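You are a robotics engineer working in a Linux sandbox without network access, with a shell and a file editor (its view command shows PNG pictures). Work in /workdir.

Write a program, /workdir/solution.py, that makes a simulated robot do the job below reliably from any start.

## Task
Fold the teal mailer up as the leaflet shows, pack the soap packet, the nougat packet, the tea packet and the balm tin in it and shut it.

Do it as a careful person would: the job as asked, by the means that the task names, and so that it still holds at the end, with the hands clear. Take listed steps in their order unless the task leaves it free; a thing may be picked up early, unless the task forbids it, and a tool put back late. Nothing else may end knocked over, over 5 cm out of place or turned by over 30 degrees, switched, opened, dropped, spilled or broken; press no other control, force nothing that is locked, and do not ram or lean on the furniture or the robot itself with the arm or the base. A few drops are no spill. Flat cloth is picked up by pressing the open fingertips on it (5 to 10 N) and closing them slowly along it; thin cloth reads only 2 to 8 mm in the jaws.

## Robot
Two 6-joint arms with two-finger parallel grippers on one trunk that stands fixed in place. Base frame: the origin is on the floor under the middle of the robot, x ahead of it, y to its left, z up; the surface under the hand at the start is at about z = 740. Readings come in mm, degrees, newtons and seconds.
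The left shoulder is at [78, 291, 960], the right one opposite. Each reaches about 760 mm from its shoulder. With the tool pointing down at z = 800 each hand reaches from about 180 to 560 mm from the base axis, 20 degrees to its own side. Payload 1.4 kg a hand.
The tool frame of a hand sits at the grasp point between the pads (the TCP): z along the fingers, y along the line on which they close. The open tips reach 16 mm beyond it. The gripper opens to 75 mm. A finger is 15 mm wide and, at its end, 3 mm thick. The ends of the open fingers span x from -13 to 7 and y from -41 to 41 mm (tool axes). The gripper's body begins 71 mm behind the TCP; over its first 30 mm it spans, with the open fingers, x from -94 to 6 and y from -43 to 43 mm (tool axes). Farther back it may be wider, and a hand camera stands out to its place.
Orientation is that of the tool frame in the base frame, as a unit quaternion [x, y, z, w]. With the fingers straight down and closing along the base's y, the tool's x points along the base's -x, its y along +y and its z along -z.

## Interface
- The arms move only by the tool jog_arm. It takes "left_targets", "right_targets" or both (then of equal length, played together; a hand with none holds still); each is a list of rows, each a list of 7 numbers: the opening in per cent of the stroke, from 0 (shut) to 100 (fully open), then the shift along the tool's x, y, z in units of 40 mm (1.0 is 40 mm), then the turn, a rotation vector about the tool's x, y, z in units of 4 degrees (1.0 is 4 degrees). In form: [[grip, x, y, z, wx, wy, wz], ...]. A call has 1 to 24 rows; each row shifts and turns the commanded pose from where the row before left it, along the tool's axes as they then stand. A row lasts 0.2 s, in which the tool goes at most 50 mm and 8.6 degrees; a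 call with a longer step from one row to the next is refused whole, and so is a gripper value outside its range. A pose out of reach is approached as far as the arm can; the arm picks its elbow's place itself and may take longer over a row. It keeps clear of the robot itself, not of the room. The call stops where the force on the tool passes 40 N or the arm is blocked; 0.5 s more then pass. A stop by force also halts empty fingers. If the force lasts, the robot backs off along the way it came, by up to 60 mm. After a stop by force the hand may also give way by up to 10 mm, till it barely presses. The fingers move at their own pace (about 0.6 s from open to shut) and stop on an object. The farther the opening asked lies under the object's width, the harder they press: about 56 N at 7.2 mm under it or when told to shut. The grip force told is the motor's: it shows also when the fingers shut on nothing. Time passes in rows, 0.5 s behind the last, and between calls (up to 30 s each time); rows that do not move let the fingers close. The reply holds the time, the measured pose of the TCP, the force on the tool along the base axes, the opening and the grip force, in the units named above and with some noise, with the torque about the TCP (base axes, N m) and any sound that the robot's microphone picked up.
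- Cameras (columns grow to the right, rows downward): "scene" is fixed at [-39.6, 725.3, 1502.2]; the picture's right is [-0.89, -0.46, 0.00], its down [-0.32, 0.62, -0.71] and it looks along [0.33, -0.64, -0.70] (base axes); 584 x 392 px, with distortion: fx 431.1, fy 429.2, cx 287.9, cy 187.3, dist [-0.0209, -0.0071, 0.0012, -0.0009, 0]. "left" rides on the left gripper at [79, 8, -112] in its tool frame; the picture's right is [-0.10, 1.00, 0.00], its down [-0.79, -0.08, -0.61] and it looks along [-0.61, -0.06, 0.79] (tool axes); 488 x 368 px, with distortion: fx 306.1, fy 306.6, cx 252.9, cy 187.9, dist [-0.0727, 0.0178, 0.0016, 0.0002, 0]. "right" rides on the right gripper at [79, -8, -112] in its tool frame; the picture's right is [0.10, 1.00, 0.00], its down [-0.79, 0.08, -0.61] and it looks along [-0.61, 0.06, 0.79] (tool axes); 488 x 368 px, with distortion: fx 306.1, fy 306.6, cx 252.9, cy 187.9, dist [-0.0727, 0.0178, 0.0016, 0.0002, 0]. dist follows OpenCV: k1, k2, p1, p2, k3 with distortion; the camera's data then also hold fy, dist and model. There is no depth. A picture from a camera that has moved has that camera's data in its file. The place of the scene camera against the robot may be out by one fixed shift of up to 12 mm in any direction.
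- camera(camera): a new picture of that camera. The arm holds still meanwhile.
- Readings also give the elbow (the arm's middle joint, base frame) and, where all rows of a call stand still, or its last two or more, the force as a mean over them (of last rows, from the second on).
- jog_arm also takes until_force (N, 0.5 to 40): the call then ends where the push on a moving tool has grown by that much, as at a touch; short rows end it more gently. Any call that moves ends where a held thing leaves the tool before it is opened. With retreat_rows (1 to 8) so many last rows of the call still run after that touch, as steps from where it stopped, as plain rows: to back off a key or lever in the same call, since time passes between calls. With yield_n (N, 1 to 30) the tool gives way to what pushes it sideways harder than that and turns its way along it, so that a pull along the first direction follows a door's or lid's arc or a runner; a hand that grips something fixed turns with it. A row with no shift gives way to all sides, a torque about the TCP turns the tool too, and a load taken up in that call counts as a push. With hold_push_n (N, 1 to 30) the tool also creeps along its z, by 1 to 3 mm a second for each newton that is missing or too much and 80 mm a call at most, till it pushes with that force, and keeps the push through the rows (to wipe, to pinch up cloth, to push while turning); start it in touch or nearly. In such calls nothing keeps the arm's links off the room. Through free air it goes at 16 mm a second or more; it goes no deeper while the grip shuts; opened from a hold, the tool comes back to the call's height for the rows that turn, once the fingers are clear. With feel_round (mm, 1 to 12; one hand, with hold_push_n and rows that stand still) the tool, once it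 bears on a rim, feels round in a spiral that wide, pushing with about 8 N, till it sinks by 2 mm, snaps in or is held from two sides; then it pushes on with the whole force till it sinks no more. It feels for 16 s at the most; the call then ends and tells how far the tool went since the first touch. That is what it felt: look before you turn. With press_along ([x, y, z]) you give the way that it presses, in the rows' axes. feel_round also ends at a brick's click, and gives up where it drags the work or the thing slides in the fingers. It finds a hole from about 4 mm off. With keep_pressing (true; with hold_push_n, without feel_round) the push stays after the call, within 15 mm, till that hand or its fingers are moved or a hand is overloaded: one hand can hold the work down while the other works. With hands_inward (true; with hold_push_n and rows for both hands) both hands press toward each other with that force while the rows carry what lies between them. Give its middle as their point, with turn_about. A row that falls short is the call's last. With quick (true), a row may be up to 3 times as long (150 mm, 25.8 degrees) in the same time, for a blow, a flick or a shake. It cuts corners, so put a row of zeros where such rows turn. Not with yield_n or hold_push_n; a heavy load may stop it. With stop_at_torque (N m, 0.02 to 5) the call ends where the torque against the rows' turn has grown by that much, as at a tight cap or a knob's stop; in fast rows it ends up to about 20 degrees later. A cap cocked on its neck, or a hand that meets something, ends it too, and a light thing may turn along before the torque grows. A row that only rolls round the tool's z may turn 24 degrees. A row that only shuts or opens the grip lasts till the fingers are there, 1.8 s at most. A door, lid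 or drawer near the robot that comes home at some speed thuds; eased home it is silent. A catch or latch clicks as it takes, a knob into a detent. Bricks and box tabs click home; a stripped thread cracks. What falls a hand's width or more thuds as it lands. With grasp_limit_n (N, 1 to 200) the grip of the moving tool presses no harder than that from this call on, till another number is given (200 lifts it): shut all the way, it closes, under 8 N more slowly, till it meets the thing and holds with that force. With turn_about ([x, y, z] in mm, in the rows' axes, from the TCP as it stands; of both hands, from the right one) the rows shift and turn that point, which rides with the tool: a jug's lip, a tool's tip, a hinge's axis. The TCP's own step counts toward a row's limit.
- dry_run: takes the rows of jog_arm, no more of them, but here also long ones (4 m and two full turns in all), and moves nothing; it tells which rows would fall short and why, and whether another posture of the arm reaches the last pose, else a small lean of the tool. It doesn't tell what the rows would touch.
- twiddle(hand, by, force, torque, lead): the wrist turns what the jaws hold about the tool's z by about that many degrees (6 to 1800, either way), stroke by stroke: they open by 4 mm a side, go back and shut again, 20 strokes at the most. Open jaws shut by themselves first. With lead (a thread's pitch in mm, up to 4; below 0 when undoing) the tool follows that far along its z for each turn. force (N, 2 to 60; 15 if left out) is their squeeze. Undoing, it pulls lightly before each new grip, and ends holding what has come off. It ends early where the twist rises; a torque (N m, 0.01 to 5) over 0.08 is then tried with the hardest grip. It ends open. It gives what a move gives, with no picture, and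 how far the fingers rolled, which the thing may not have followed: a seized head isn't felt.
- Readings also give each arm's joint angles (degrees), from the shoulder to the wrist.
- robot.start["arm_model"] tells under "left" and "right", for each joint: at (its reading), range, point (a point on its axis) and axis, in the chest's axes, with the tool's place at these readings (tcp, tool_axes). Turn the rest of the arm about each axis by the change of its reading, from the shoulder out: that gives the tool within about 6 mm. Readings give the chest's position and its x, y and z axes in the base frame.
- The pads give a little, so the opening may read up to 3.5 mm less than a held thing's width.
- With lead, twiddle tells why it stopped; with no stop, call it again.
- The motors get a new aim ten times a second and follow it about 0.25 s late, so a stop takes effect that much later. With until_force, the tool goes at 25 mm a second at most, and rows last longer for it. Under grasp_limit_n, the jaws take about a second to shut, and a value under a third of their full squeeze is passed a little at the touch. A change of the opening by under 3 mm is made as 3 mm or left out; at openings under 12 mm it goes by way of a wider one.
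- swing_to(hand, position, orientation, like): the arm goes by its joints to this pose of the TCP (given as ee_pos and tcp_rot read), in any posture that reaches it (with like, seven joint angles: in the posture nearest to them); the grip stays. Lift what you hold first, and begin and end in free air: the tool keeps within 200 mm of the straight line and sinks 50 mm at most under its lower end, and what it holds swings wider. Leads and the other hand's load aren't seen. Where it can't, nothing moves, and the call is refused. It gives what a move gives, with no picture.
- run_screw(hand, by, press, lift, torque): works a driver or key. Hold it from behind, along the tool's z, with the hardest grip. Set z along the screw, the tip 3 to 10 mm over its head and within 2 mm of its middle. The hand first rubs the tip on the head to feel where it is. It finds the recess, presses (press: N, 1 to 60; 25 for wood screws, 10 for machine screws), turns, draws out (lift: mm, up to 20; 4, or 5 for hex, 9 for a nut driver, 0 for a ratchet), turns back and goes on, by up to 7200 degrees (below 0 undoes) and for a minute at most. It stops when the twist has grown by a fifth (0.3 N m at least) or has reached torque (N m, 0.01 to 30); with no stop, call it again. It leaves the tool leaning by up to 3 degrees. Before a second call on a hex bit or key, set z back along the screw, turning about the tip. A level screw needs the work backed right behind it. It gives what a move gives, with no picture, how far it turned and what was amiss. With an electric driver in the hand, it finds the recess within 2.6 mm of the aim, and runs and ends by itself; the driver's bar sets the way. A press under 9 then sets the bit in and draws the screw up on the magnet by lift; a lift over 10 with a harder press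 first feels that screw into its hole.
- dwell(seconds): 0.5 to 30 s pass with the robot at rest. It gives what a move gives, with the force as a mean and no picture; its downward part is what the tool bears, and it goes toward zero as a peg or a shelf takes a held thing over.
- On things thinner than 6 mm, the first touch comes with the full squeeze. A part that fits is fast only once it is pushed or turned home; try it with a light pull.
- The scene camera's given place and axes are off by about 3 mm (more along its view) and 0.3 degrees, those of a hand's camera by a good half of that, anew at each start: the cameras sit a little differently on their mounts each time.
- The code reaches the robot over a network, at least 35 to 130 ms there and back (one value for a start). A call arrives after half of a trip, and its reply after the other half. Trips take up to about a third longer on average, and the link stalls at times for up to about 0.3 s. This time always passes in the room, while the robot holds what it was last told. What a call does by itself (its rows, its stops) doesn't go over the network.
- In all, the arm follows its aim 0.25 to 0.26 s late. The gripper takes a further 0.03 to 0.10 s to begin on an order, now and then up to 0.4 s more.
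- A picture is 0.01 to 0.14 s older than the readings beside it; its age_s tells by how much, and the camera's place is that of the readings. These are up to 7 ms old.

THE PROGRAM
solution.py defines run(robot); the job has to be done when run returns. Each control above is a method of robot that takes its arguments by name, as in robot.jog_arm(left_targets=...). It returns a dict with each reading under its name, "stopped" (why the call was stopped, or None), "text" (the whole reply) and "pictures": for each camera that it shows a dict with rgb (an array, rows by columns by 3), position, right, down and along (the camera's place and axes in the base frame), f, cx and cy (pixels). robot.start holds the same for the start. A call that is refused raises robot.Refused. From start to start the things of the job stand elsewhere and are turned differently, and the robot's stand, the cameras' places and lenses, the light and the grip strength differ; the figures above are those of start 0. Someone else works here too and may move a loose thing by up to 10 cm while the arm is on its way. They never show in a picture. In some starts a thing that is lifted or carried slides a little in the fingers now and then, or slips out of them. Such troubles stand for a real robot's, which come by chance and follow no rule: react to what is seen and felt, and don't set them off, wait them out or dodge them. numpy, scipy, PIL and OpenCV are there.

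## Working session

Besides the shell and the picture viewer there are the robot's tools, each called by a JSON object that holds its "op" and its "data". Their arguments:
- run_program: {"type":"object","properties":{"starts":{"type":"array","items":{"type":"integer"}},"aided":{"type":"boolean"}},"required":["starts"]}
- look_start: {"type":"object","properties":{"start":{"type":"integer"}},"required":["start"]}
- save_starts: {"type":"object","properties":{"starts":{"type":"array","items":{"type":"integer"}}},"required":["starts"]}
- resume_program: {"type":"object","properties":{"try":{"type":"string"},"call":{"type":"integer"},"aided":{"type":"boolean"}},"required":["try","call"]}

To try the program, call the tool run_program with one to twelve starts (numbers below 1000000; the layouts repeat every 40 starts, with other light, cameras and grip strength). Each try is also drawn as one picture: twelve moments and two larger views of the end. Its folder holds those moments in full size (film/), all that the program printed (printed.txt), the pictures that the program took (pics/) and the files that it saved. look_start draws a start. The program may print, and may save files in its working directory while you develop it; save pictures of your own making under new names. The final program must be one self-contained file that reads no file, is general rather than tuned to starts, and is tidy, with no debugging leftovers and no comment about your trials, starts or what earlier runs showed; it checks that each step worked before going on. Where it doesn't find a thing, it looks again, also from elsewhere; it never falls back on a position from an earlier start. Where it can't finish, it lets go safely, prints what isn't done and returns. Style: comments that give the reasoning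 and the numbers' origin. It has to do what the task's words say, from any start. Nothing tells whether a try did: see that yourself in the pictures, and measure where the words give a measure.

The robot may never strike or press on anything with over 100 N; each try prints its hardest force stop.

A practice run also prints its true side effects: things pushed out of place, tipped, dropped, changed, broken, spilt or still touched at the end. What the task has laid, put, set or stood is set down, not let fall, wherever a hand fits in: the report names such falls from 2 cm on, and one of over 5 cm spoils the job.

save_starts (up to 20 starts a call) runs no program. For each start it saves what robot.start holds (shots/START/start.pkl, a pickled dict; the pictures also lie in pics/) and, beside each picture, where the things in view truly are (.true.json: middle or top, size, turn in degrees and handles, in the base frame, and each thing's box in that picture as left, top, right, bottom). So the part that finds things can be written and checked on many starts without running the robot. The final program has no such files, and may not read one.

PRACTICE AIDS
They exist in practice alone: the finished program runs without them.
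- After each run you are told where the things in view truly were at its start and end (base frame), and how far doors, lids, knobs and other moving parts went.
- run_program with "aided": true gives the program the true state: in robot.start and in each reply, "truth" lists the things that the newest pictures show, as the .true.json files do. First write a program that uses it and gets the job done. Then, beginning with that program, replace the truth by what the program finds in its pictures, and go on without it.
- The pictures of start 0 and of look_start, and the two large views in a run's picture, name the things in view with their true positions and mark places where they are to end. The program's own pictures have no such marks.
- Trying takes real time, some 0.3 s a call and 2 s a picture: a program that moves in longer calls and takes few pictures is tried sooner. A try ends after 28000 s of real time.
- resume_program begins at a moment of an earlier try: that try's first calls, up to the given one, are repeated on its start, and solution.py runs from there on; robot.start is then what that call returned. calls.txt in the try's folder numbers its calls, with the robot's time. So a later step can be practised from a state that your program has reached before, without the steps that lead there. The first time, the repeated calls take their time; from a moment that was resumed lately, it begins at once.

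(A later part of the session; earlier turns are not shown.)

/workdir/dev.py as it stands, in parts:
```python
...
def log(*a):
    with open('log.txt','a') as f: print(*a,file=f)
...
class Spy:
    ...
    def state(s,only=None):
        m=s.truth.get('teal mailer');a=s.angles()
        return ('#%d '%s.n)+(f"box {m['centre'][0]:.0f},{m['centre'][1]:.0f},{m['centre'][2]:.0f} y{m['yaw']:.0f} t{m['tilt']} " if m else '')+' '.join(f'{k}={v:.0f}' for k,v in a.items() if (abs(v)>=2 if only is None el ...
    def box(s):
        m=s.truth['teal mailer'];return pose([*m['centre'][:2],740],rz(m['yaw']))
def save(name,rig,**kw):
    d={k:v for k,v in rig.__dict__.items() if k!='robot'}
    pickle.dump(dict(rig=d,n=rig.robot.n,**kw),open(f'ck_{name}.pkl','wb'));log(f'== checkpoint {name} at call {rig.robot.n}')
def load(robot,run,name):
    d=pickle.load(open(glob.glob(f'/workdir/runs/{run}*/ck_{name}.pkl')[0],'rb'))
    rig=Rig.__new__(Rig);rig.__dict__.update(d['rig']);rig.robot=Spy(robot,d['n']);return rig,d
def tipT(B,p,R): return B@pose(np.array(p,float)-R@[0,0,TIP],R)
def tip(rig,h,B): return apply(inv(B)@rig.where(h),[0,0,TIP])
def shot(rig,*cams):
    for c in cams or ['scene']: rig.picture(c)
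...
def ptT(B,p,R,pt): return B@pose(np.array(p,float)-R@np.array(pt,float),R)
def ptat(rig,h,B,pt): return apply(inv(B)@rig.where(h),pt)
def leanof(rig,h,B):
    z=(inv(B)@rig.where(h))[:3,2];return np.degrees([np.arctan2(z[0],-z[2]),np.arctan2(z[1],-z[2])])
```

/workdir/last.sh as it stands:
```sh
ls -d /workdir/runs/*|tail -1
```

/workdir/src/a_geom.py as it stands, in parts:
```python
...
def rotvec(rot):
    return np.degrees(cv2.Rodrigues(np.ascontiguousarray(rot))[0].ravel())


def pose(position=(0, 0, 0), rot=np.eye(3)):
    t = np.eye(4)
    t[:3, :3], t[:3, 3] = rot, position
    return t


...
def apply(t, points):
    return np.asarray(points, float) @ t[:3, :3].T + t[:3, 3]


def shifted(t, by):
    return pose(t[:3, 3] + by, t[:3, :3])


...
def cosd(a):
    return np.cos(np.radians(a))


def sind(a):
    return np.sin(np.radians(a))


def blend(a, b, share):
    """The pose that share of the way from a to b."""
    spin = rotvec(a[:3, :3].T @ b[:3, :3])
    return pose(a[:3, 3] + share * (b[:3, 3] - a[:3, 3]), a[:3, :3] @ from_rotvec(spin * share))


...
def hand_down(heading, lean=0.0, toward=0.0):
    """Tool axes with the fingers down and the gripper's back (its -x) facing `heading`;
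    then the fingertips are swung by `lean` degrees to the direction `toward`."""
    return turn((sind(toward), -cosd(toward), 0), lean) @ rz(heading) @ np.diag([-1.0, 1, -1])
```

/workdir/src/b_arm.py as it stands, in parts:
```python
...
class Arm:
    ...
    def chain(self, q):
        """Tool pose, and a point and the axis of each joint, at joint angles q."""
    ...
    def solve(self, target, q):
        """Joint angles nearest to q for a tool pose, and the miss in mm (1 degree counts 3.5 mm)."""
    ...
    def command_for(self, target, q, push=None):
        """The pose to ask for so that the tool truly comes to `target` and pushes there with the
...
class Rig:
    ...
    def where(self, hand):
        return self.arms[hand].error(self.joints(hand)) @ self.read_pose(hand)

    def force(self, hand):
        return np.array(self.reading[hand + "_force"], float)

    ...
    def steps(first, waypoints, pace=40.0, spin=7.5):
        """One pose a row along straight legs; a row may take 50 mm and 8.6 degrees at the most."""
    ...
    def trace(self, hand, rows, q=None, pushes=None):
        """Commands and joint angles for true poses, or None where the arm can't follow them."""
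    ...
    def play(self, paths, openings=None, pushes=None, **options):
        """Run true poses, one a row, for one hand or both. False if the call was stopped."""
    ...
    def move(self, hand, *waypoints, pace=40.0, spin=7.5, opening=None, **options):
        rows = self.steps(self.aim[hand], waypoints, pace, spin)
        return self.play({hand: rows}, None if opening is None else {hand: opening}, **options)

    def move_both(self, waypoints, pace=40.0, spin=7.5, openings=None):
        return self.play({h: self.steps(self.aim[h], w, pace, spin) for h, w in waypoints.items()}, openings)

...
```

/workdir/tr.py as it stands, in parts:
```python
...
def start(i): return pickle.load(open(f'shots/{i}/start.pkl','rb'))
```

View /workdir/runs/014_start15/film.png

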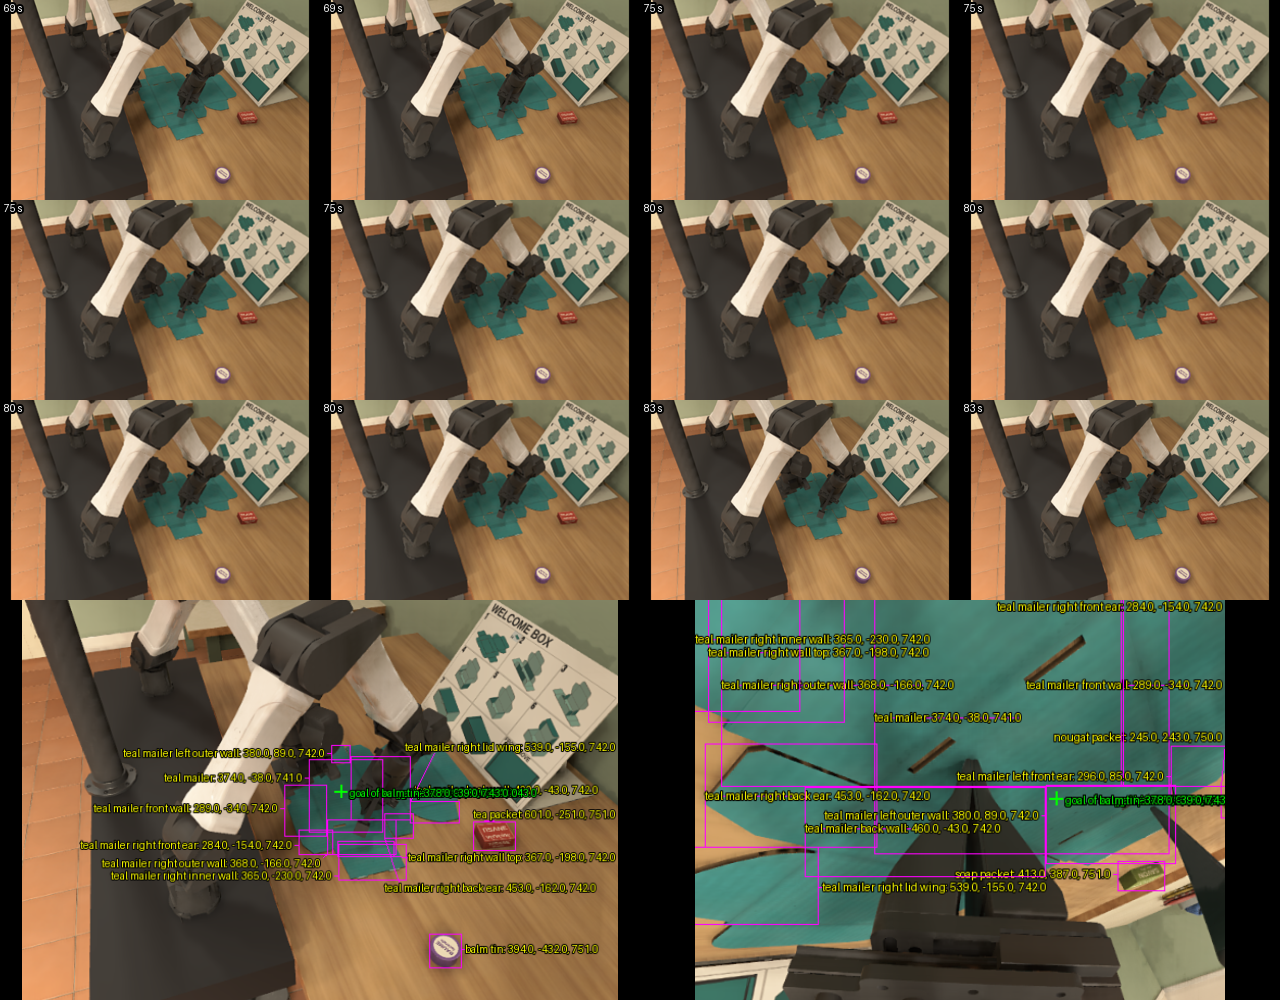

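```bash
cd /workdir; cat > solution.py <<'E'
import sys; sys.path.insert(0,'/workdir')
from dev import *
def lift(rig,h,B,hinge,u,L,N,lean,name,op=60,head=None,angs=(4,8,14,22,32)):
    # u: direction from edge toward hinge (box frame, degrees)
    spy=rig.robot;d=np.array([cosd(u),sind(u),0]);hinge=np.array([*hinge,0.])
    R=hand_down(u-90 if head is None else head,lean,u);sg=-np.sign(R[:,1]@d);pt=[0,sg*op/2,TIP]
    P=lambda r,a,z=0:ptT(B,hinge-d*r*cosd(a)+[0,0,z+r*sind(a)],R,pt)
    F=lambda n,t,a:B[:3,:3]@(n*(d*cosd(a)-np.array([0,0,sind(a)]))+t*(d*sind(a)+np.array([0,0,cosd(a)])))
    rig.move(h,P(L+8,0,50),opening=op);rig.move(h,P(L+8,0,10),pace=20)
    rig.play({h:rig.steps(rig.aim[h],[P(L+8,0,0)],4)+[P(L+8,0,0)]},pushes={h:[F(0,0,0)]*3+[F(0,-2,0)]})
    log(name,ptat(rig,h,B,pt),rig.force(h))
    rig.play({h:[P(L+4,0),P(L,0),P(L,0),P(L,0),P(L,0),P(L,0)]},pushes={h:[F(n,-2,0) for n in np.linspace(2,N,6)]})
    log('  pushed',ptat(rig,h,B,pt),rig.force(h),leanof(rig,h,B),spy.state())
    a0=0
    for a in angs:
        aa=np.linspace(a0,a,3)[1:];a0=a
        rig.play({h:[P(L,b,1) for b in aa]},pushes={h:[F(N,1.5,b) for b in aa]})
        log('  ',a,ptat(rig,h,B,pt),rig.force(h),leanof(rig,h,B),spy.state())
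    shot(rig,h)
    rig.play({h:[P(L,a,1)]*2+[P(L+5,a,1),P(L+12,a,1)]},pushes={h:[F(N/2,0,a),F(0,0,0)]})
    log('  off',spy.state())
    rig.move(h,shifted(rig.aim[h],[0,0,50]))
def run(robot):
    t=time.time()
    rig,d=load(robot,'012','a');B=d['B'];spy=rig.robot
    L,R=HANDS
    rig.move(R,tipT(B,[70,20,15],hand_down(135,25,180)),pace=15)
    T=tipT(B,[35,10,15],hand_down(180,20,180));rig.move(R,T,opening=70)
    T=tipT(B,[35,10,3],hand_down(180,20,180))
    rig.play({R:rig.steps(rig.aim[R],[T],4)+[T]*6},pushes={R:[np.zeros(3)]*3+[np.array([0,0,-f]) for f in np.linspace(3,22,6)]});log(rig.force(R),tip(rig,R,B))
    lift(rig,L,B,(-30,-56.4),90,58.2,9,5,'front')
    B=spy.box()
    lift(rig,L,B,(-95,-80),0,51.5,6,5,'ear')
    B=spy.box()
    lift(rig,L,B,(-98.3,0),0,120.5,6,5,'side',angs=(2,4,7,11,16))
    log(time.time()-t)
E
```

```text
(no output)
```

{"op": "resume_program", "data": {"try": "012_start15", "call": 49, "aided": true}}

```text
start 15: the program crashed; ended at 77 s after 7 calls; force stops 0; side effects: welcome mailer is still touched; picture: runs/016_start15/film.png
truly, at the start (base frame, mm): teal mailer middle [333.0, -41.0, 741.0], turned -85.0 degrees; soap packet middle [413.0, 387.0, 751.0], turned -46.0 degrees; teal mailer inside top [337.0, -41.0, 743.0], turned -85.0 degrees; nougat packet middle [245.0, 243.0, 750.0], turned 126.0 degrees; tea packet middle [601.0, -251.0, 751.0], turned -11.0 degrees; balm tin middle [394.0, -432.0, 751.0], turned 116.0 degrees; teal mailer left wall top middle [319.0, 118.0, 741.0], turned to 0.0 degrees (shut 90.0, open 0.0); teal mailer left outer wall middle [322.0, 86.0, 741.0], turned to -0.0 degrees (shut 90.0, open 0.0); teal mailer left inner wall middle [316.0, 150.0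, 741.0], turned to 0.0 degrees (shut 90.0, open 0.0); teal mailer left front ear middle [239.0, 71.0, 741.0], turned to -0.0 degrees (shut 90.0, open 0.0); teal mailer left back ear middle [406.0, 86.0, 741.0], turned to 0.0 degrees (shut 90.0, open 0.0); teal mailer right front ear middle [260.0, -168.0, 741.0], turned to -0.0 degrees (shut 90.0, open 0.0); teal mailer right outer wall middle [345.0, -168.0, 741.0], turned to -0.0 degrees (shut 90.0, open 0.0); teal mailer right wall top middle [348.0, -200.0, 741.0], turned to 0.0 degrees (shut 90.0, open 0.0); teal mailer right inner wall middle [350.0, -232.0, 741.0], turned to 0.0 degrees (shut 90.0, open 0.0); teal mailer front wall middle [248.0, -49.0, 741.0], turned to 0.0 degrees (shut 90.0, open 0.0)
truly, at the end (base frame, mm): teal mailer middle [371.0, -41.0, 741.0], turned -91.0 degrees; soap packet middle [413.0, 387.0, 751.0], turned -46.0 degrees; teal mailer inside top [375.0, -41.0, 743.0], turned -91.0 degrees; nougat packet middle [245.0, 243.0, 750.0], turned 126.0 degrees; tea packet middle [601.0, -251.0, 751.0], turned -11.0 degrees; balm tin middle [394.0, -432.0, 751.0], turned 116.0 degrees; teal mailer front wall middle [286.0, -40.0, 742.0], turned to 0.0 degrees (shut 90.0, open 0.0); teal mailer back wall middle [457.0, -42.0, 741.0], turned to 0.0 degrees (shut 90.0, open 0.0); teal mailer right outer wall middle [369.0, -168.0, 742.0], turned to 0.0 degrees (shut 90.0, open 0.0); teal mailer left front ear middle [288.0, 80.0, 742.0], turned to 0.0 degrees (shut 90.0, open 0.0); teal mailer right back ear middle [454.0, -162.0, 742.0], turned to 0.0 degrees (shut 90.0, open 0.0); teal mailer right wall top middle [369.0, -201.0, 742.0], turned to -0.0 degrees (shut 90.0, open 0.0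); teal mailer right front ear middle [285.0, -159.0, 742.0], turned to 0.0 degrees (shut 90.0, open 0.0); teal mailer left outer wall middle [372.0, 87.0, 742.0], turned to 0.0 degrees (shut 90.0, open 0.0); teal mailer right inner wall middle [368.0, -232.0, 742.0], turned to 0.0 degrees (shut 90.0, open 0.0); teal mailer lid middle [540.0, -43.0, 741.0], turned to -0.0 degrees (shut 90.0, open 0.0)
truly, parts that move: teal mailer left wall top turns from 90 (shut) to 0 (open) degrees: 0 at the start, 0 to 0 on the way, 0 at the end; teal mailer left outer wall turns from 90 (shut) to 0 (open) degrees: -0 at the start, -0 to -0 on the way, 0 at the end; teal mailer left inner wall turns from 90 (shut) to 0 (open) degrees: 0 at the start, 0 to 0 on the way, 0 at the end; teal mailer left front ear turns from 90 (shut) to 0 (open) degrees: -0 at the start, -0 to -0 on the way, 0 at the end; teal mailer left back ear turns from 90 (shut) to 0 (open) degrees: 0 at the start, 0 to 0 on the way, 0 at the end; teal mailer right front ear turns from 90 (shut) to 0 (open) degrees: -0 at the start, -0 to -0 on the way, 0 at the end; teal mailer right outer wall turns from 90 (shut) to 0 (open) degrees: -0 at the start, -0 to -0 on the way, 0 at the end; teal mailer right wall top turns from 90 (shut) to 0 (open) degrees: 0 at the start, 0 to 0 on the way, -0 at the end
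Traceback (most recent call last):
  File "solution.py", line 31, in run
    lift(rig,L,B,(-30,-56.4),90,58.2,9,5,'front')
    ~~~~^^^^^^^^^^^^^^^^^^^^^^^^^^^^^^^^^^^^^^^^^
  File "solution.py", line 12, in lift
    rig.play({h:[P(L+4,0),P(L,0),P(L,0),P(L,0),P(L,0),P(L,0)]},pushes={h:[F(n,-2,0) for n in np.linspace(2,N,6)]})
    ~~~~~~~~^^^^^^^^^^^^^^^^^^^^^^^^^^^^^^^^^^^^^^^^^^^^^^^^^^^^^^^^^^^^^^^^^^^^^^^^^^^^^^^^^^^^^^^^^^^^^^^^^^^^^^
  File "/workdir/src/b_arm.py", line 165, in play
    self.reading = self.robot.jog_arm(**targets, **options)
                   ~~~~~~~~~~~~~~~~~~^^^^^^^^^^^^^^^^^^^^^^
  File "/workdir/dev.py", line 15, in call
    r=getattr(s.robot,name)(**kw);s.n+=1;s.see(r);s.t=r.get('time',s.t)
Refused: row 1 steps farther than a row can; nothing moved
```

```bash
cd /workdir; cat $(sh last.sh)/log.txt
```

```text
[ 0.3  0.4 22.1] [36.2  7.3  2. ]
   #53 left hand out of reach, approached as far as the arm can: row 3 (row 3: the arm would meet the other arm; short by 17.0 mm and 5.0 degrees)
   #54 left hand out of reach, approached as far as the arm can: row 1 (row 1: the arm would meet the other arm; short by 17.0 mm and 3.0 degrees)
   #55 left hand out of reach, approached as far as the arm can: row 1 (row 1: the arm would meet the other arm; short by 4.0 mm and 1.0 degrees)
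front [ -40.8 -134.7   37.1] [ 0.1  0.6 -0.2]
```

```bash
cd /workdir; python - <<'E'
s=open('solution.py').read()
a=s.index("    rig.move(R,tipT(B,[70,20,15]");b=s.index("    lift(rig,L,B,(-30")
s=s[:a]+'''    rig.move(R,tipT(B,[70,20,15],hand_down(135,25,180)),pace=15)
    hold(rig,R,B,[0,45,3],hand_down(135,20,225),22)
'''+s[b:]
s=s.replace("def run(robot):",'''def hold(rig,h,B,p,R,f,op=0):
    T=tipT(B,p,R);rig.move(h,shifted(T,[0,0,12]),opening=op)
    rig.play({h:rig.steps(rig.aim[h],[T],4)+[T]*6},pushes={h:[np.zeros(3)]*3+[np.array([0,0,-f]) for f in np.linspace(3,f,6)]});log('hold',rig.force(h),tip(rig,h,B))
def run(robot):''')
s=s.replace("(-30,-56.4),90","(-22,-56.4),90").replace('''    lift(rig,L,B,(-95,-80)''','''    rig.move(R,shifted(rig.aim[R],[0,0,15]));hold(rig,R,B,[30,-45,3],hand_down(135,25,180),22)
    lift(rig,L,B,(-95,-80)''').replace('''    lift(rig,L,B,(-98.3''','''    rig.move(R,shifted(rig.aim[R],[0,0,15]));hold(rig,R,B,[30,0,3],hand_down(135,25,180),22)
    lift(rig,L,B,(-98.3''').replace("def run(robot):","def run(robot):\n    try: go(robot)\n    except Exception: log(traceback.format_exc()[-600:])\ndef go(robot):")
open('solution.py','w').write(s)
E
```

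```text
(no output)
```

{"op": "resume_program", "data": {"try": "012_start15", "call": 49, "aided": true}}

```text
start 15: the program ran to its end; ended at 78 s after 8 calls; force stops 0; side effects: welcome mailer is still touched; picture: runs/017_start15/film.png
truly, at the start (base frame, mm): teal mailer middle [333.0, -41.0, 741.0], turned -85.0 degrees; soap packet middle [413.0, 387.0, 751.0], turned -46.0 degrees; teal mailer inside top [337.0, -41.0, 743.0], turned -85.0 degrees; nougat packet middle [245.0, 243.0, 750.0], turned 126.0 degrees; tea packet middle [601.0, -251.0, 751.0], turned -11.0 degrees; balm tin middle [394.0, -432.0, 751.0], turned 116.0 degrees; teal mailer left wall top middle [319.0, 118.0, 741.0], turned to 0.0 degrees (shut 90.0, open 0.0); teal mailer left outer wall middle [322.0, 86.0, 741.0], turned to -0.0 degrees (shut 90.0, open 0.0); teal mailer left inner wall middle [316.0, 150.0, 741.0], turned to 0.0 degrees (shut 90.0, open 0.0); teal mailer left front ear middle [239.0, 71.0, 741.0], turned to -0.0 degrees (shut 90.0, open 0.0); teal mailer left back ear middle [406.0, 86.0, 741.0], turned to 0.0 degrees (shut 90.0, open 0.0); teal mailer right front ear middle [260.0, -168.0, 741.0], turned to -0.0 degrees (shut 90.0, open 0.0); teal mailer right outer wall middle [345.0, -168.0, 741.0], turned to -0.0 degrees (shut 90.0, open 0.0); teal mailer right wall top middle [348.0, -200.0, 741.0], turned to 0.0 degrees (shut 90.0, open 0.0); teal mailer right inner wall middle [350.0, -232.0, 741.0], turned to 0.0 degrees (shut 90.0, open 0.0); teal mailer front wall middle [248.0, -49.0, 741.0], turned to 0.0 degrees (shut 90.0, open 0.0)
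truly, at the end (base frame, mm): teal mailer middle [371.0, -41.0, 741.0], turned -91.0 degrees; soap packet middle [413.0, 387.0, 751.0], turned -46.0 degrees; teal mailer inside top [375.0, -41.0, 743.0], turned -91.0 degrees; nougat packet middle [245.0, 243.0, 750.0], turned 126.0 degrees; tea packet middle [601.0, -251.0, 751.0], turned -11.0 degrees; balm tin middle [394.0, -432.0, 751.0], turned 116.0 degrees; teal mailer front wall middle [285.0, -39.0, 742.0], turned to 0.0 degrees (shut 90.0, open 0.0); teal mailer back wall middle [456.0, -42.0, 741.0], turned to 0.0 degrees (shut 90.0, open 0.0); teal mailer left front ear middle [288.0, 80.0, 742.0], turned to 0.0 degrees (shut 90.0, open 0.0); teal mailer right back ear middle [453.0, -162.0, 742.0], turned to 0.0 degrees (shut 90.0, open 0.0); teal mailer lid middle [540.0, -43.0, 741.0], turned to 0.0 degrees (shut 90.0, open 0.0); teal mailer left back ear middle [456.0, 78.0, 742.0], turned to 0.0 degrees (shut 90.0, open 0.0); teal mailer right outer wall middle [369.0, -168.0, 742.0], turned to 0.0 degrees (shut 90.0, open 0.0); teal mailer left outer wall middle [372.0, 87.0, 742.0], turned to 0.0 degrees (shut 90.0, open 0.0); teal mailer right front ear middle [285.0, -159.0, 742.0], turned to 0.0 degrees (shut 90.0, open 0.0); teal mailer right lid wing middle [539.0, -151.0, 742.0], turned to 0.0 degrees (shut 90.0, open 0.0)
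truly, parts that move: teal mailer left wall top turns from 90 (shut) to 0 (open) degrees: 0 at the start, 0 to 0 on the way, 0 at the end; teal mailer left outer wall turns from 90 (shut) to 0 (open) degrees: -0 at the start, -0 to -0 on the way, 0 at the end; teal mailer left inner wall turns from 90 (shut) to 0 (open) degrees: 0 at the start, 0 to 0 on the way, 0 at the end; teal mailer left front ear turns from 90 (shut) to 0 (open) degrees: -0 at the start, -0 to -0 on the way, 0 at the end; teal mailer left back ear turns from 90 (shut) to 0 (open) degrees: 0 at the start, 0 to 0 on the way, 0 at the end; teal mailer right front ear turns from 90 (shut) to 0 (open) degrees: -0 at the start, -0 to -0 on the way, 0 at the end; teal mailer right outer wall turns from 90 (shut) to 0 (open) degrees: -0 at the start, -0 to -0 on the way, 0 at the end; teal mailer right wall top turns from 90 (shut) to 0 (open) degrees: 0 at the start, 0 to 0 on the way, -0 at the end
```

```bash
cd /workdir; cat $(sh last.sh)/log.txt
```

```text
hold [ 1.8  1.  20.8] [ 1.8 46.9 -2.4]
   #53 left hand out of reach, approached as far as the arm can: row 2 (row 2: the arm would meet the other arm; short by 4.0 mm and 1.0 degrees)
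   #54 left hand out of reach, approached as far as the arm can: row 2 (row 2: the arm would meet the other arm; short by 6.0 mm and 1.0 degrees)
front [ -23.7 -125.1    1.5] [-0.4  0.7  4.1]
   #56 left hand out of reach, approached as far as the arm can: row 2 (row 2: the arm would meet the other arm; short by 13.0 mm and 2.0 degrees)
  pushed [ -23.6 -121.8    1.6] [-2.5  2.2  2.1] [-0.7  4.5] #56 box 371,-41,741 y-91 t0 
^^^^^^^^^^^^^^^^^^^^^^^^^^^^^^^^^^^^^^^^^^^^^^^^^^^^^^^^^^^^^^
  File "/workdir/src/b_arm.py", line 165, in play
    self.reading = self.robot.jog_arm(**targets, **options)
                   ~~~~~~~~~~~~~~~~~~^^^^^^^^^^^^^^^^^^^^^^
  File "/workdir/dev.py", line 15, in call
    r=getattr(s.robot,name)(**kw);s.n+=1;s.see(r);s.t=r.get('time',s.t)
           ~~~~~~~~~~~~^^
Refused: row 1 steps farther than a row can; nothing moved
```

```bash
cd /workdir; cat > solution.py <<'E'
import sys; sys.path.insert(0,'/workdir')
from dev import *
def run(robot):
    try: go(robot)
    except Exception: log(traceback.format_exc()[-600:])
def row(a,b,op):
    s=inv(a)@b;return [op/.75,*(s[:3,3]/40).tolist(),*(rotvec(s[:3,:3])/4).tolist()]
def go(robot):
    t=time.time();rig=Rig(robot);L,R=HANDS
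    rig.move_both({L:[pose([300,300,900],hand_down(0))],R:[pose([300,-300,900],hand_down(0))]})
    rng=np.random.default_rng(int(abs(robot.start['left_ee_pos'][0])*10));recs=[]
    while time.time()-t<420 and len(recs)<700:
        c=np.array([rng.uniform(280,500),rng.uniform(-90,90),780]);ends={};starts={};qs={};ops={}
        for h in HANDS:
            s=rig.arms[h].side
            Rr=hand_down(s*rng.uniform(-150,70),rng.uniform(0,50)*rng.random()**.5,-s*rng.uniform(-30,210))
            e=c+np.r_[rng.normal(0,45),rng.normal(0,15),rng.uniform(0,90)*rng.random()]
            ends[h]=pose(e,Rr);starts[h]=pose(e+[0,s*190,0],Rr);ops[h]=rng.choice([0,0,40,75])
        paths={h:[blend(starts[h],ends[h],k/19) for k in range(20)] for h in HANDS}
        tr={h:rig.trace(h,rig.steps(rig.aim[h],[starts[h]],80,20)+paths[h][1::3]) for h in HANDS}
        if any(v is None for v in tr.values()): continue
        kw={h+'_targets':[row(a,b,ops[h]) for a,b in zip([rig.command[h]]+paths[h][:-1],paths[h])] for h in HANDS}
        try: r=robot.dry_run(**kw)
        except robot.Refused as e: log('ref',e);continue
        recs.append(dict(paths=paths,ops=ops,text=r['text'],q={h:tr[h][1][-1] for h in HANDS}))
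        if len(recs)<4: log(r['text'][:900],list(r.keys()),time.time()-t)
    pickle.dump((robot.start['arm_model'],robot.start['chest position'],recs),open('dry.pkl','wb'));log(len(recs),time.time()-t)
E
sed -i 's/len(recs)<700/len(recs)<12/' solution.py
```

```text
(no output)
```

{"op": "run_program", "data": {"starts": [15]}}

```text
start 15: the program ran to its end; ended at 3 s after 13 calls; force stops 0; side effects: none; picture: runs/018_start15/film.png
truly, at the start (base frame, mm): teal mailer middle [333.0, -41.0, 741.0], turned -85.0 degrees; soap packet middle [413.0, 387.0, 751.0], turned -46.0 degrees; teal mailer inside top [337.0, -41.0, 743.0], turned -85.0 degrees; nougat packet middle [245.0, 243.0, 750.0], turned 126.0 degrees; tea packet middle [601.0, -251.0, 751.0], turned -11.0 degrees; balm tin middle [394.0, -432.0, 751.0], turned 116.0 degrees; teal mailer left wall top middle [319.0, 118.0, 741.0], turned to 0.0 degrees (shut 90.0, open 0.0); teal mailer left outer wall middle [322.0, 86.0, 741.0], turned to -0.0 degrees (shut 90.0, open 0.0); teal mailer left inner wall middle [316.0, 150.0, 741.0], turned to 0.0 degrees (shut 90.0, open 0.0); teal mailer left front ear middle [239.0, 71.0, 741.0], turned to -0.0 degrees (shut 90.0, open 0.0); teal mailer left back ear middle [406.0, 86.0, 741.0], turned to 0.0 degrees (shut 90.0, open 0.0); teal mailer right front ear middle [260.0, -168.0, 741.0], turned to -0.0 degrees (shut 90.0, open 0.0); teal mailer right outer wall middle [345.0, -168.0, 741.0], turned to -0.0 degrees (shut 90.0, open 0.0); teal mailer right wall top middle [348.0, -200.0, 741.0], turned to 0.0 degrees (shut 90.0, open 0.0); teal mailer right inner wall middle [350.0, -232.0, 741.0], turned to 0.0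 degrees (shut 90.0, open 0.0); teal mailer front wall middle [248.0, -49.0, 741.0], turned to 0.0 degrees (shut 90.0, open 0.0)
truly, at the end (base frame, mm): teal mailer middle [333.0, -41.0, 741.0], turned -85.0 degrees; soap packet middle [413.0, 387.0, 751.0], turned -46.0 degrees; teal mailer inside top [337.0, -41.0, 743.0], turned -85.0 degrees; nougat packet middle [245.0, 243.0, 750.0], turned 126.0 degrees; tea packet middle [601.0, -251.0, 751.0], turned -11.0 degrees; balm tin middle [394.0, -432.0, 751.0], turned 116.0 degrees; teal mailer right inner wall middle [350.0, -232.0, 741.0], turned to 0.0 degrees (shut 90.0, open 0.0); teal mailer right wall top middle [348.0, -200.0, 741.0], turned to 0.0 degrees (shut 90.0, open 0.0); teal mailer right outer wall middle [345.0, -168.0, 741.0], turned to -0.0 degrees (shut 90.0, open 0.0); teal mailer right front ear middle [260.0, -168.0, 741.0], turned to -0.0 degrees (shut 90.0, open 0.0); teal mailer left inner wall middle [316.0, 150.0, 741.0], turned to 0.0 degrees (shut 90.0, open 0.0); teal mailer left wall top middle [319.0, 118.0, 741.0], turned to 0.0 degrees (shut 90.0, open 0.0); teal mailer right back ear middle [428.0, -153.0, 741.0], turned to 0.0 degrees (shut 90.0, open 0.0); teal mailer left outer wall middle [322.0, 86.0, 741.0], turned to -0.0 degrees (shut 90.0, open 0.0); teal mailer left back ear middle [406.0, 86.0, 741.0], turned to 0.0 degrees (shut 90.0, open 0.0); teal mailer left front ear middle [239.0, 71.0, 741.0], turned to -0.0 degrees (shut 90.0, open 0.0)
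truly, parts that move: teal mailer left wall top turns from 90 (shut) to 0 (open) degrees: 0 at the start, 0 to 0 on the way, 0 at the end; teal mailer left outer wall turns from 90 (shut) to 0 (open) degrees: -0 at the start, -0 to -0 on the way, -0 at the end; teal mailer left inner wall turns from 90 (shut) to 0 (open) degrees: 0 at the start, 0 to 0 on the way, 0 at the end; teal mailer left front ear turns from 90 (shut) to 0 (open) degrees: -0 at the start, -0 to -0 on the way, -0 at the end; teal mailer left back ear turns from 90 (shut) to 0 (open) degrees: 0 at the start, 0 to 0 on the way, 0 at the end; teal mailer right front ear turns from 90 (shut) to 0 (open) degrees: -0 at the start, -0 to -0 on the way, -0 at the end; teal mailer right outer wall turns from 90 (shut) to 0 (open) degrees: -0 at the start, -0 to -0 on the way, -0 at the end; teal mailer right wall top turns from 90 (shut) to 0 (open) degrees: 0 at the start, 0 to 0 on the way, 0 at the end
```

```bash
cd /workdir; cat $(sh last.sh)/log.txt
```

```text
every row is in reach ['stopped', 'text', 'every row is in reach', 'pictures'] 1.3672223091125488
left hand would fall short: row 15, 16 (row 15: the arm would meet the other arm; short by 12.0 mm and 0.0 degrees; another posture of the arm reaches the last pose)
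right hand would fall short: row 15, 16 (row 15: the arm would meet the other arm; short by 10.0 mm and 0.0 degrees; another posture of the arm reaches the last pose) ['stopped', 'text', 'left hand would fall short', 'right hand would fall short', 'pictures'] 1.810683012008667
left hand would fall short: row 16, 17, 18 (row 16: the arm would meet the other arm; short by 5.0 mm and 0.0 degrees; another posture of the arm reaches the last pose)
right hand would fall short: row 17, 18 (row 17: the arm would meet the other arm; short by 10.0 mm and 0.0 degrees; another posture of the arm reaches the last pose) ['stopped', 'text', 'left hand would fall short', 'right hand would fall short', 'pictures'] 2.026880979537964
12 4.017114877700806
```

```bash
cd /workdir; sed -i 's/len(recs)<12/len(recs)<1500/; s/if len(recs)<4: log/if 0: log/' solution.py
```

```text
(no output)
```

{"op": "run_program", "data": {"starts": [15]}}

```text
start 15: the program ran to its end; ended at 156 s after 1501 calls; force stops 0; side effects: none; picture: runs/019_start15/film.png
truly, at the start (base frame, mm): teal mailer middle [333.0, -41.0, 741.0], turned -85.0 degrees; soap packet middle [413.0, 387.0, 751.0], turned -46.0 degrees; teal mailer inside top [337.0, -41.0, 743.0], turned -85.0 degrees; nougat packet middle [245.0, 243.0, 750.0], turned 126.0 degrees; tea packet middle [601.0, -251.0, 751.0], turned -11.0 degrees; balm tin middle [394.0, -432.0, 751.0], turned 116.0 degrees; teal mailer left wall top middle [319.0, 118.0, 741.0], turned to 0.0 degrees (shut 90.0, open 0.0); teal mailer left outer wall middle [322.0, 86.0, 741.0], turned to -0.0 degrees (shut 90.0, open 0.0); teal mailer left inner wall middle [316.0, 150.0, 741.0], turned to 0.0 degrees (shut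 90.0, open 0.0); teal mailer left front ear middle [239.0, 71.0, 741.0], turned to -0.0 degrees (shut 90.0, open 0.0); teal mailer left back ear middle [406.0, 86.0, 741.0], turned to 0.0 degrees (shut 90.0, open 0.0); teal mailer right front ear middle [260.0, -168.0, 741.0], turned to -0.0 degrees (shut 90.0, open 0.0); teal mailer right outer wall middle [345.0, -168.0, 741.0], turned to -0.0 degrees (shut 90.0, open 0.0); teal mailer right wall top middle [348.0, -200.0, 741.0], turned to 0.0 degrees (shut 90.0, open 0.0); teal mailer right inner wall middle [350.0, -232.0, 741.0], turned to 0.0 degrees (shut 90.0, open 0.0); teal mailer front wall middle [248.0, -49.0, 741.0], turned to 0.0 degrees (shut 90.0, open 0.0)
truly, at the end (base frame, mm): teal mailer middle [333.0, -41.0, 741.0], turned -85.0 degrees; soap packet middle [413.0, 387.0, 751.0], turned -46.0 degrees; teal mailer inside top [337.0, -41.0, 743.0], turned -85.0 degrees; nougat packet middle [245.0, 243.0, 750.0], turned 126.0 degrees; tea packet middle [601.0, -251.0, 751.0], turned -11.0 degrees; balm tin middle [394.0, -432.0, 751.0], turned 116.0 degrees; teal mailer right inner wall middle [350.0, -232.0, 741.0], turned to 0.0 degrees (shut 90.0, open 0.0); teal mailer right wall top middle [348.0, -200.0, 741.0], turned to 0.0 degrees (shut 90.0, open 0.0); teal mailer right outer wall middle [345.0, -168.0, 741.0], turned to -0.0 degrees (shut 90.0, open 0.0); teal mailer right front ear middle [260.0, -168.0, 741.0], turned to -0.0 degrees (shut 90.0, open 0.0); teal mailer left inner wall middle [316.0, 150.0, 741.0], turned to 0.0 degrees (shut 90.0, open 0.0); teal mailer left wall top middle [319.0, 118.0, 741.0], turned to 0.0 degrees (shut 90.0, open 0.0); teal mailer right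 back ear middle [428.0, -153.0, 741.0], turned to 0.0 degrees (shut 90.0, open 0.0); teal mailer left outer wall middle [322.0, 86.0, 741.0], turned to -0.0 degrees (shut 90.0, open 0.0); teal mailer left back ear middle [406.0, 86.0, 741.0], turned to 0.0 degrees (shut 90.0, open 0.0); teal mailer left front ear middle [239.0, 71.0, 741.0], turned to -0.0 degrees (shut 90.0, open 0.0)
truly, parts that move: teal mailer left wall top turns from 90 (shut) to 0 (open) degrees: 0 at the start, 0 to 0 on the way, 0 at the end; teal mailer left outer wall turns from 90 (shut) to 0 (open) degrees: -0 at the start, -0 to -0 on the way, -0 at the end; teal mailer left inner wall turns from 90 (shut) to 0 (open) degrees: 0 at the start, 0 to 0 on the way, 0 at the end; teal mailer left front ear turns from 90 (shut) to 0 (open) degrees: -0 at the start, -0 to -0 on the way, -0 at the end; teal mailer left back ear turns from 90 (shut) to 0 (open) degrees: 0 at the start, 0 to 0 on the way, 0 at the end; teal mailer right front ear turns from 90 (shut) to 0 (open) degrees: -0 at the start, -0 to -0 on the way, -0 at the end; teal mailer right outer wall turns from 90 (shut) to 0 (open) degrees: -0 at the start, -0 to -0 on the way, -0 at the end; teal mailer right wall top turns from 90 (shut) to 0 (open) degrees: 0 at the start, 0 to 0 on the way, 0 at the end
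```

```bash
cd /workdir; cat $(sh last.sh)/log.txt; cp $(sh last.sh)/dry.pkl .; python - <<'E'
import pickle,re,collections
m,c,recs=pickle.load(open('dry.pkl','rb'))
C=collections.Counter()
for r in recs:
    C[tuple(sorted(set(re.findall(r'\(row \d+: ([^;]*);',r['text']))))]+=1
for k,v in C.most_common(): print(v,k)
print(m['left'])
E
```

```text
1500 348.28514218330383
819 ()
582 ('the arm would meet the other arm',)
88 ("the arm would meet the robot's body",)
11 ('the arm would meet the other arm', "the arm would meet the robot's body")
{'at': [32.74, 18.71, 0.0, 89.01, 72.24, 89.81, 32.62], 'range': [[-148.0, 173.0], [-88.0, 118.0], [0.0, 0.0], [2.0, 175.0], [-88.0, 88.0], [2.0, 178.0], [-118.0, 118.0]], 'point': [[60.0, 300.0, -40.9], [76.8, 289.2, 0.0], [76.8, 289.2, 0.0], [148.1, 243.4, 250.0], [359.7, 107.3, 232.6], [393.0, 85.9, 158.6], [359.7, 107.2, 123.3]], 'axis': [[0.0, 0.0, -1.0], [0.5408, 0.8412, 0.0], [0.0, 0.0, 0.0], [0.5408, 0.8412, 0.0], [0.5408, 0.8412, 0.0], [0.8412, -0.5408, 0.0006], [0.0013, 0.0031, 1.0]], 'slides': [False, False, False, False, False, False, False], 'tcp': [315.6, 106.9, -7.6], 'tool_axes': [[-1.0, 0.0021, 0.0013], [0.0021, 1.0, -0.0031], [-0.0013, -0.0031, -1.0]]}
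```

```bash
cd /workdir; cat > fitcoll.py <<'E'
from dev import *
import re
m,c,recs=pickle.load(open('dry.pkl','rb'))
st={'arm_model':m,'chest position':c};arms={h:Arm(st,h) for h in HANDS}
def frames(h,T,q):
    a=arms[h];q,_=a.solve(T,q);T,P,A=a.chain(q)
    # tool frame, elbow, j4, j5 points
    return T,P[2],P[3],P[4],P[5]
bd=[];fr=[];body=[]
for r in recs:
    ms=re.findall(r'(\w+) hand would fall short: row (\d+)[^(]*\(row (\d+): ([^;]*); short by ([\d.]+)',r['text'])
    if not ms: fr.append([(frames(h,r['paths'][h][-1],r['q'][h]),r['ops'][h]) for h in HANDS]);continue
    if any('body' in x[3] for x in ms): body.append((r,ms));continue
    k=min(int(x[2]) for x in ms)
    if k<2: continue
    e=[]
    for h in HANDS:
        s=[float(x[4]) for x in ms if x[0]==h and int(x[2])==k];s=min(s[0],10) if s else 1.5
        e.append((frames(h,blend(r['paths'][h][k-2],r['paths'][h][k-1],1-s/10),r['q'][h]),r['ops'][h]))
    bd.append(e)
def pack(S): return [dict(T=np.array([s[i][0][0] for s in S]),P=np.array([s[i][0][1:] for s in S]),op=np.array([s[i][1] for s in S],float)) for i in (0,1)]
pickle.dump((pack(bd),pack(fr)),open('collset.pkl','wb'));print(len(bd),len(fr))
E
python fitcoll.py; cat > fitcoll2.py <<'E'
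from dev import *
bd,fr=pickle.load(open('collset.pkl','rb'))
def segd(a0,a1,b0,b1):
    u=a1-a0;v=b1-b0;w=a0-b0
    a=(u*u).sum(-1)+1e-9;b=(u*v).sum(-1);c=(v*v).sum(-1)+1e-9;d=(u*w).sum(-1);e=(v*w).sum(-1)
    s=np.clip((b*e-c*d)/(a*c-b*b+1e-6),0,1);t=np.clip((b*s+e)/c,0,1);s=np.clip((b*t-d)/a,0,1)
    return np.linalg.norm(w+s[...,None]*u-t[...,None]*v,axis=-1)
# tool-frame capsules: p0,p1,r ; finger capsules shift with opening
x0=np.array([[-44,0,-170,-44,0,-110,38],[-70,-30,-85,-70,30,-85,25],[-10,-30,-85,-10,30,-85,25],[79,-15,-112,79,15,-112,28],[0,0,-110,70,0,-125,20],[-44,-40,-100,-44,40,-100,25],
 [0,3,10,0,15,-60,10],[0,3,10,-70,15,-60,10]],float)
x0=np.r_[x0.ravel(),[35,35,35]]
def caps(D,x,side):
    C=x[:-3].reshape(-1,7);A=[];Bb=[];r=[]
    for i,c in enumerate(C):
        for sg in ((1,-1) if i>=len(C)-2 else (side,)):
            o=np.zeros((len(D['op']),3))
            if i>=len(C)-2:o[:,1]=sg*D['op']/2
            for L,p in((A,c[:3]),(Bb,c[3:6])): L.append(np.einsum('nij,nj->ni',D['T'][:,:3,:3],p*[1,sg,1]+o)+D['T'][:,:3,3])
            r.append(c[6])
    for i in range(3): A.append(D['P'][:,i]);Bb.append(D['P'][:,i+1]);r.append(x[-3+i])
    return np.stack(A,1),np.stack(Bb,1),np.array(r)
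def clr(S,x,full=False):
    a0,a1,ra=caps(S[0],x,1);b0,b1,rb=caps(S[1],x,-1)
    d=segd(a0[:,:,None],a1[:,:,None],b0[:,None],b1[:,None])-ra[:,None]-rb
    return d if full else d.min((1,2))
k=np.argsort(clr(fr,x0))[:250];fr2=[{n:v[k] for n,v in D.items()} for D in fr]
f=lambda x:np.r_[clr(bd,x),np.minimum(clr(fr2,x),0),(x-x0)*.03]
print(np.percentile(clr(bd,x0),[5,25,50,75,95]))
r=least_squares(f,x0,loss='soft_l1',f_scale=3,max_nfev=40,diff_step=None)
x=r.x;print(x[:-3].reshape(-1,7),x[-3:]);print(np.percentile(clr(bd,x),[1,5,25,50,75,95,99]),np.percentile(clr(fr,x),[0,1,5]))
d=clr(bd,x,True);i=d.reshape(len(d),-1).argmin(1);print(np.bincount(np.r_[i//d.shape[1],i%d.shape[1]]));np.save('coll.npy',x)
E
time python fitcoll2.py
```

```text
582 819
[-44.  -26.7 -10.    7.3  25.2]
[[ -48.5   -1.7 -169.6  -40.5    1.3  -97.4    1. ]
 [-122.3 -143.4 -127.1  -93.6  214.4  -63.5    1.2]
 [  76.1 -324.5 -164.   -32.1   93.3  -60.1    0.7]
 [ 112.8 -177.3  -99.8  110.1   40.   -97.3    1.1]
 [ -94.   -19.4  -69.8  190.7  -12.  -188.4    0.7]
 [ -50.3 -151.6 -116.2  -78.4  213.3 -114.9    1. ]
 [   5.7    4.1    6.2   13.    29.6 -100.5    0.7]
 [   1.3   -1.9   15.  -174.5   39.6 -126.1    0.8]] [0.8 1.2 0.8]
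[-2.  -1.6 -0.9 -0.1  1.3  4.2  6.3] [-2.3 -2.1 -1.7]
[ 37 201 165  84 130 215  30  43 114 102   1  17  25]
real	0m38.720s
user	0m36.166s
sys	0m5.531s
```

```bash
cd /workdir; python - <<'E'
s=open('fitcoll2.py').read()
s=s.replace("(x-x0)*.03]","(x-x0)*.12]").replace("r=least_squares(f,x0,","lo=x0-45;hi=x0+45;lo[6:-3:7]=8;lo[-3:]=20\nr=least_squares(f,x0,bounds=(lo,hi),")
open('fitcoll2.py','w').write(s)
E
time python fitcoll2.py
```

```text
[-44.  -26.7 -10.    7.3  25.2]
[[ -56.2   20.3 -144.5  -89.    25.5 -149.4    8.3]
 [-108.   -55.3 -113.6  -99.3   62.8  -89.     8. ]
 [ -32.1  -15.4  -81.4   14.9   38.9  -86.1    8. ]
 [ 105.    14.6  -99.9  124.    13.3 -104.1    8. ]
 [  11.7  -43.7 -104.8   76.3  -22.8 -115.6    8. ]
 [ -47.5  -75.  -128.8  -27.4   85.  -128.8    8. ]
 [  19.    29.3  -23.4   21.5   32.4  -38.6    8. ]
 [ -23.6  -20.8  -26.8  -74.3   16.9  -68.3    8. ]] [20. 20. 20.]
[-18.9 -14.   -7.2  -1.8   3.   15.3  26.2] [-40.  -38.6 -34.8]
[ 27 339  36  48 229 195  43  30  71  66   0  35  45]
real	0m55.900s
user	0m51.457s
sys	0m8.504s
```

```bash
cd /workdir; python - <<'E'
from dev import *
bd,fr=pickle.load(open('collset.pkl','rb'))
def pt(D,p): return D['T'][:,:3,:3]@np.array(p,float)+D['T'][:,:3,3]
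for p in [(0,0,16),(0,0,-30),(-44,0,-80),(-44,0,-110),(-44,0,-150),(79,0,-112)]:
    print(p,[np.percentile(np.linalg.norm(pt(S[0],p)-pt(S[1],p),axis=1),[0,1,5,25,50]) for S in (bd,fr)])
for i in range(4): print(i,[np.percentile(np.linalg.norm(S[0]['P'][:,i]-S[1]['P'][:,i],axis=1),[0,1,5,25,50]) for S in (bd,fr)])
m,c,recs=pickle.load(open('dry.pkl','rb'))
n=0
for r in recs:
    if 'other' in r['text'] and n<5: print(r['text'][:330].replace('the arm would meet the other arm','X').replace('another posture of the arm reaches the last pose','AP'));n+=1
E
```

```text
(0, 0, 16) [array([ 12.6,  21.1,  48.9,  96.4, 126.3]), array([ 5.5, 12.2, 21.4, 40.9, 59.2])]
(0, 0, -30) [array([  7.3,  31.5,  60.3, 103.4, 133.5]), array([ 3.8, 12. , 21. , 40.9, 61.3])]
(-44, 0, -80) [array([ 50.6,  71.2,  85.1, 110.5, 127.5]), array([ 3.9, 17. , 28.6, 59.4, 84.7])]
(-44, 0, -110) [array([ 63.1,  90.7, 101.9, 120.1, 131.5]), array([ 3.5, 17.1, 30.5, 59.7, 89.5])]
(-44, 0, -150) [array([ 81.6, 114.7, 121.7, 131.1, 138.9]), array([12.8, 20.8, 34.5, 64.6, 97.5])]
(79, 0, -112) [array([  8.3,  33.7,  64.5, 138.5, 202.6]), array([  3.2,  23.2,  39.5,  91.5, 135.6])]
0 [array([300.6, 307.3, 360.1, 377.8, 393.3]), array([238.7, 257.2, 277. , 315.2, 341.4])]
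1 [array([ 97.8, 118. , 129.3, 143.1, 155.5]), array([ 11.8,  22. ,  37.5,  70.5, 110. ])]
2 [array([ 85.6,  87.3,  89.8,  97.9, 106.9]), array([  5.9,  25.1,  38.1,  76.2, 112.1])]
3 [array([ 72.6, 102.8, 113.3, 126.4, 135. ]), array([12.2, 18.7, 33.5, 62.8, 93.8])]
left hand would fall short: row 15, 16 (row 15: X; short by 12.0 mm and 0.0 degrees; AP)
right hand would fall short: row 15, 16 (row 15: X; short by 10.0 mm and 0.0 degrees; another posture of the arm reaches the last pos
left hand would fall short: row 16, 17, 18 (row 16: X; short by 5.0 mm and 0.0 degrees; AP)
right hand would fall short: row 17, 18 (row 17: X; short by 10.0 mm and 0.0 degrees; another posture of the arm reaches the last 
left hand would fall short: row 14, 15, 16 (row 14: X; short by 6.0 mm and 0.0 degrees; AP)
right hand would fall short: row 15, 16 (row 15: X; short by 10.0 mm and 0.0 degrees; another posture of the arm reaches the last 
left hand would fall short: row 14, 15 (row 14: X; short by 11.0 mm and 0.0 degrees; AP)
right hand would fall short: row 13, 14 (row 13: X; short by 10.0 mm and 0.0 degrees; another posture of the arm reaches the last pos
left hand would fall short: row 19, 20 (row 19: X; short by 10.0 mm and 0.0 degrees; AP)
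right hand would fall short: row 20 (row 20: X; short by 11.0 mm and 0.0 degrees; AP)
```

```bash
cd /workdir; python - <<'E'
s=open('fitcoll2.py').read()
a=s.index("k=np.argsort");b=s.index("print(np.percentile(clr(bd,x0)")
s=s[:a]+'''def f(x):
    c=clr(bd,x);return np.r_[np.where(c>0,c,c*.25),(x-x0)*.25]
'''+s[b:]
open('fitcoll2.py','w').write(s)
E
time python fitcoll2.py
```

```text
[-44.  -26.7 -10.    7.3  25.2]
[[ -63.5  -19.5 -173.2  -43.5    0.6 -129.3   25.4]
 [ -99.8  -23.9  -89.2  -97.    23.1  -75.1    8.1]
 [   3.8  -59.8  -51.8  -13.1   24.1  -98.3    8. ]
 [  81.8   -1.5  -99.6  110.    10.5 -103.6    8. ]
 [   0.1    1.5 -107.7   58.    13.6 -120.4    9. ]
 [ -38.3  -44.9  -90.8  -47.2   70.8  -92.8    8.5]
 [   3.4   -1.5  -12.6   -3.4   24.5  -65.6    8. ]
 [ -10.3   14.9   13.2  -81.5   18.5  -41.6    8. ]] [40.5 52.1 26.3]
[-25.6 -16.3 -11.3  -6.7  -1.6   3.9   8.8] [-102.9 -100.2  -90.8]
[ 20  94  68  76  24  60  36  28  62  58  13 618   7]
real	0m37.039s
user	0m34.729s
sys	0m6.252s
```

```bash
cd /workdir; cat >> dev.py <<'E'
def segd(a0,a1,b0,b1):
    u=a1-a0;v=b1-b0;w=a0-b0
    a=(u*u).sum(-1)+1e-9;b=(u*v).sum(-1);c=(v*v).sum(-1)+1e-9;d=(u*w).sum(-1);e=(v*w).sum(-1)
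    s=np.clip((b*e-c*d)/(a*c-b*b+1e-6),0,1);t=np.clip((b*s+e)/c,0,1);s=np.clip((b*t-d)/a,0,1)
    return np.linalg.norm(w+s[...,None]*u-t[...,None]*v,axis=-1)
CAPN=['motor','back','front','cam','brk','rail','f+','f-','g+','g-','fore','wrist','w2']
def capsules(arm,q,op):
    T,P,A=arm.chain(q);s=arm.side;o=op/2
    C=np.array([[-44,0,-170,-44,0,-110,34],[-80,-28,-87,-80,28,-87,17],[-10,-28,-87,-10,28,-87,17],[85,-8,-112,85,8,-112,24],[0,0,-110,70,0,-120,14],[-44,-45,-95,-44,45,-95,14],
     [0,o+2,12,0,o+12,-60,7],[0,-o-2,12,0,-o-12,-60,7],[0,o+2,12,-80,o+12,-58,7],[0,-o-2,12,-80,-o-12,-58,7]],float)
    return np.r_[apply(T,C[:,:3]),P[2:5]],np.r_[apply(T,C[:,3:6]),P[3:6]],np.r_[C[:,6],40,50,30]
def clearance(arms,q,op=(0,0)):
    a0,a1,ra=capsules(arms[LEFT],q[0],op[0]);b0,b1,rb=capsules(arms[RIGHT],q[1],op[1])
    d=segd(a0[:,None],a1[:,None],b0[None],b1[None])-ra[:,None]-rb;i,j=np.unravel_index(d.argmin(),d.shape)
    return round(d.min()),CAPN[i],CAPN[j]
def offline(i=15):
    st=pickle.load(open(f'/workdir/shots/{i}/start.pkl','rb'));return {h:Arm(st,h) for h in HANDS}
def ik(arm,T,push=None):
    az=np.degrees(np.arctan2(T[1,3]-300*arm.side,T[0,3]-60));best=None
    for roll in (0,-80,80):
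        c,q,m=arm.command_for(T,np.array([-az,30,90,60,90,roll]),push)
        if m<.5: return q
E
python - <<'E'
from dev import *
A=offline();B=pose([369,-39,740],rz(-91))
qr=ik(A[RIGHT],tipT(B,[0,45,3],hand_down(135,20,225)),np.array([0,0,-22.]))
for F in (0,9):
  ql=ik(A[LEFT],ptT(B,[-22,-120,0],hand_down(0,5,90),[0,-30,16]),np.array([F,0,-2.]));print(ql,qr,clearance(A,(ql,qr),(60,0)),A[LEFT].chain(ql)[1][3:5],A[RIGHT].chain(qr)[1][3:5])
E
```

```text
[ 60.6  44.6  95.   37.   93.9 -30.5] [ 29.8  72.   58.   56.5  76.8 -16.9] (16, 'wrist', 'fore') [[ 261.3  -56.9 1000. ]
 [ 282.9  -95.   928.4]] [[491.3 -52.8 929.7]
 [518.  -37.5 851.7]]
[ 58.5  43.9  93.8  31.1 101.9 -32.7] [ 29.8  72.   58.   56.5  76.8 -16.9] (-3, 'wrist', 'fore') [[ 275.5  -51.6 1009.2]
 [ 303.3  -96.9  944.2]] [[491.3 -52.8 929.7]
 [518.  -37.5 851.7]]
```

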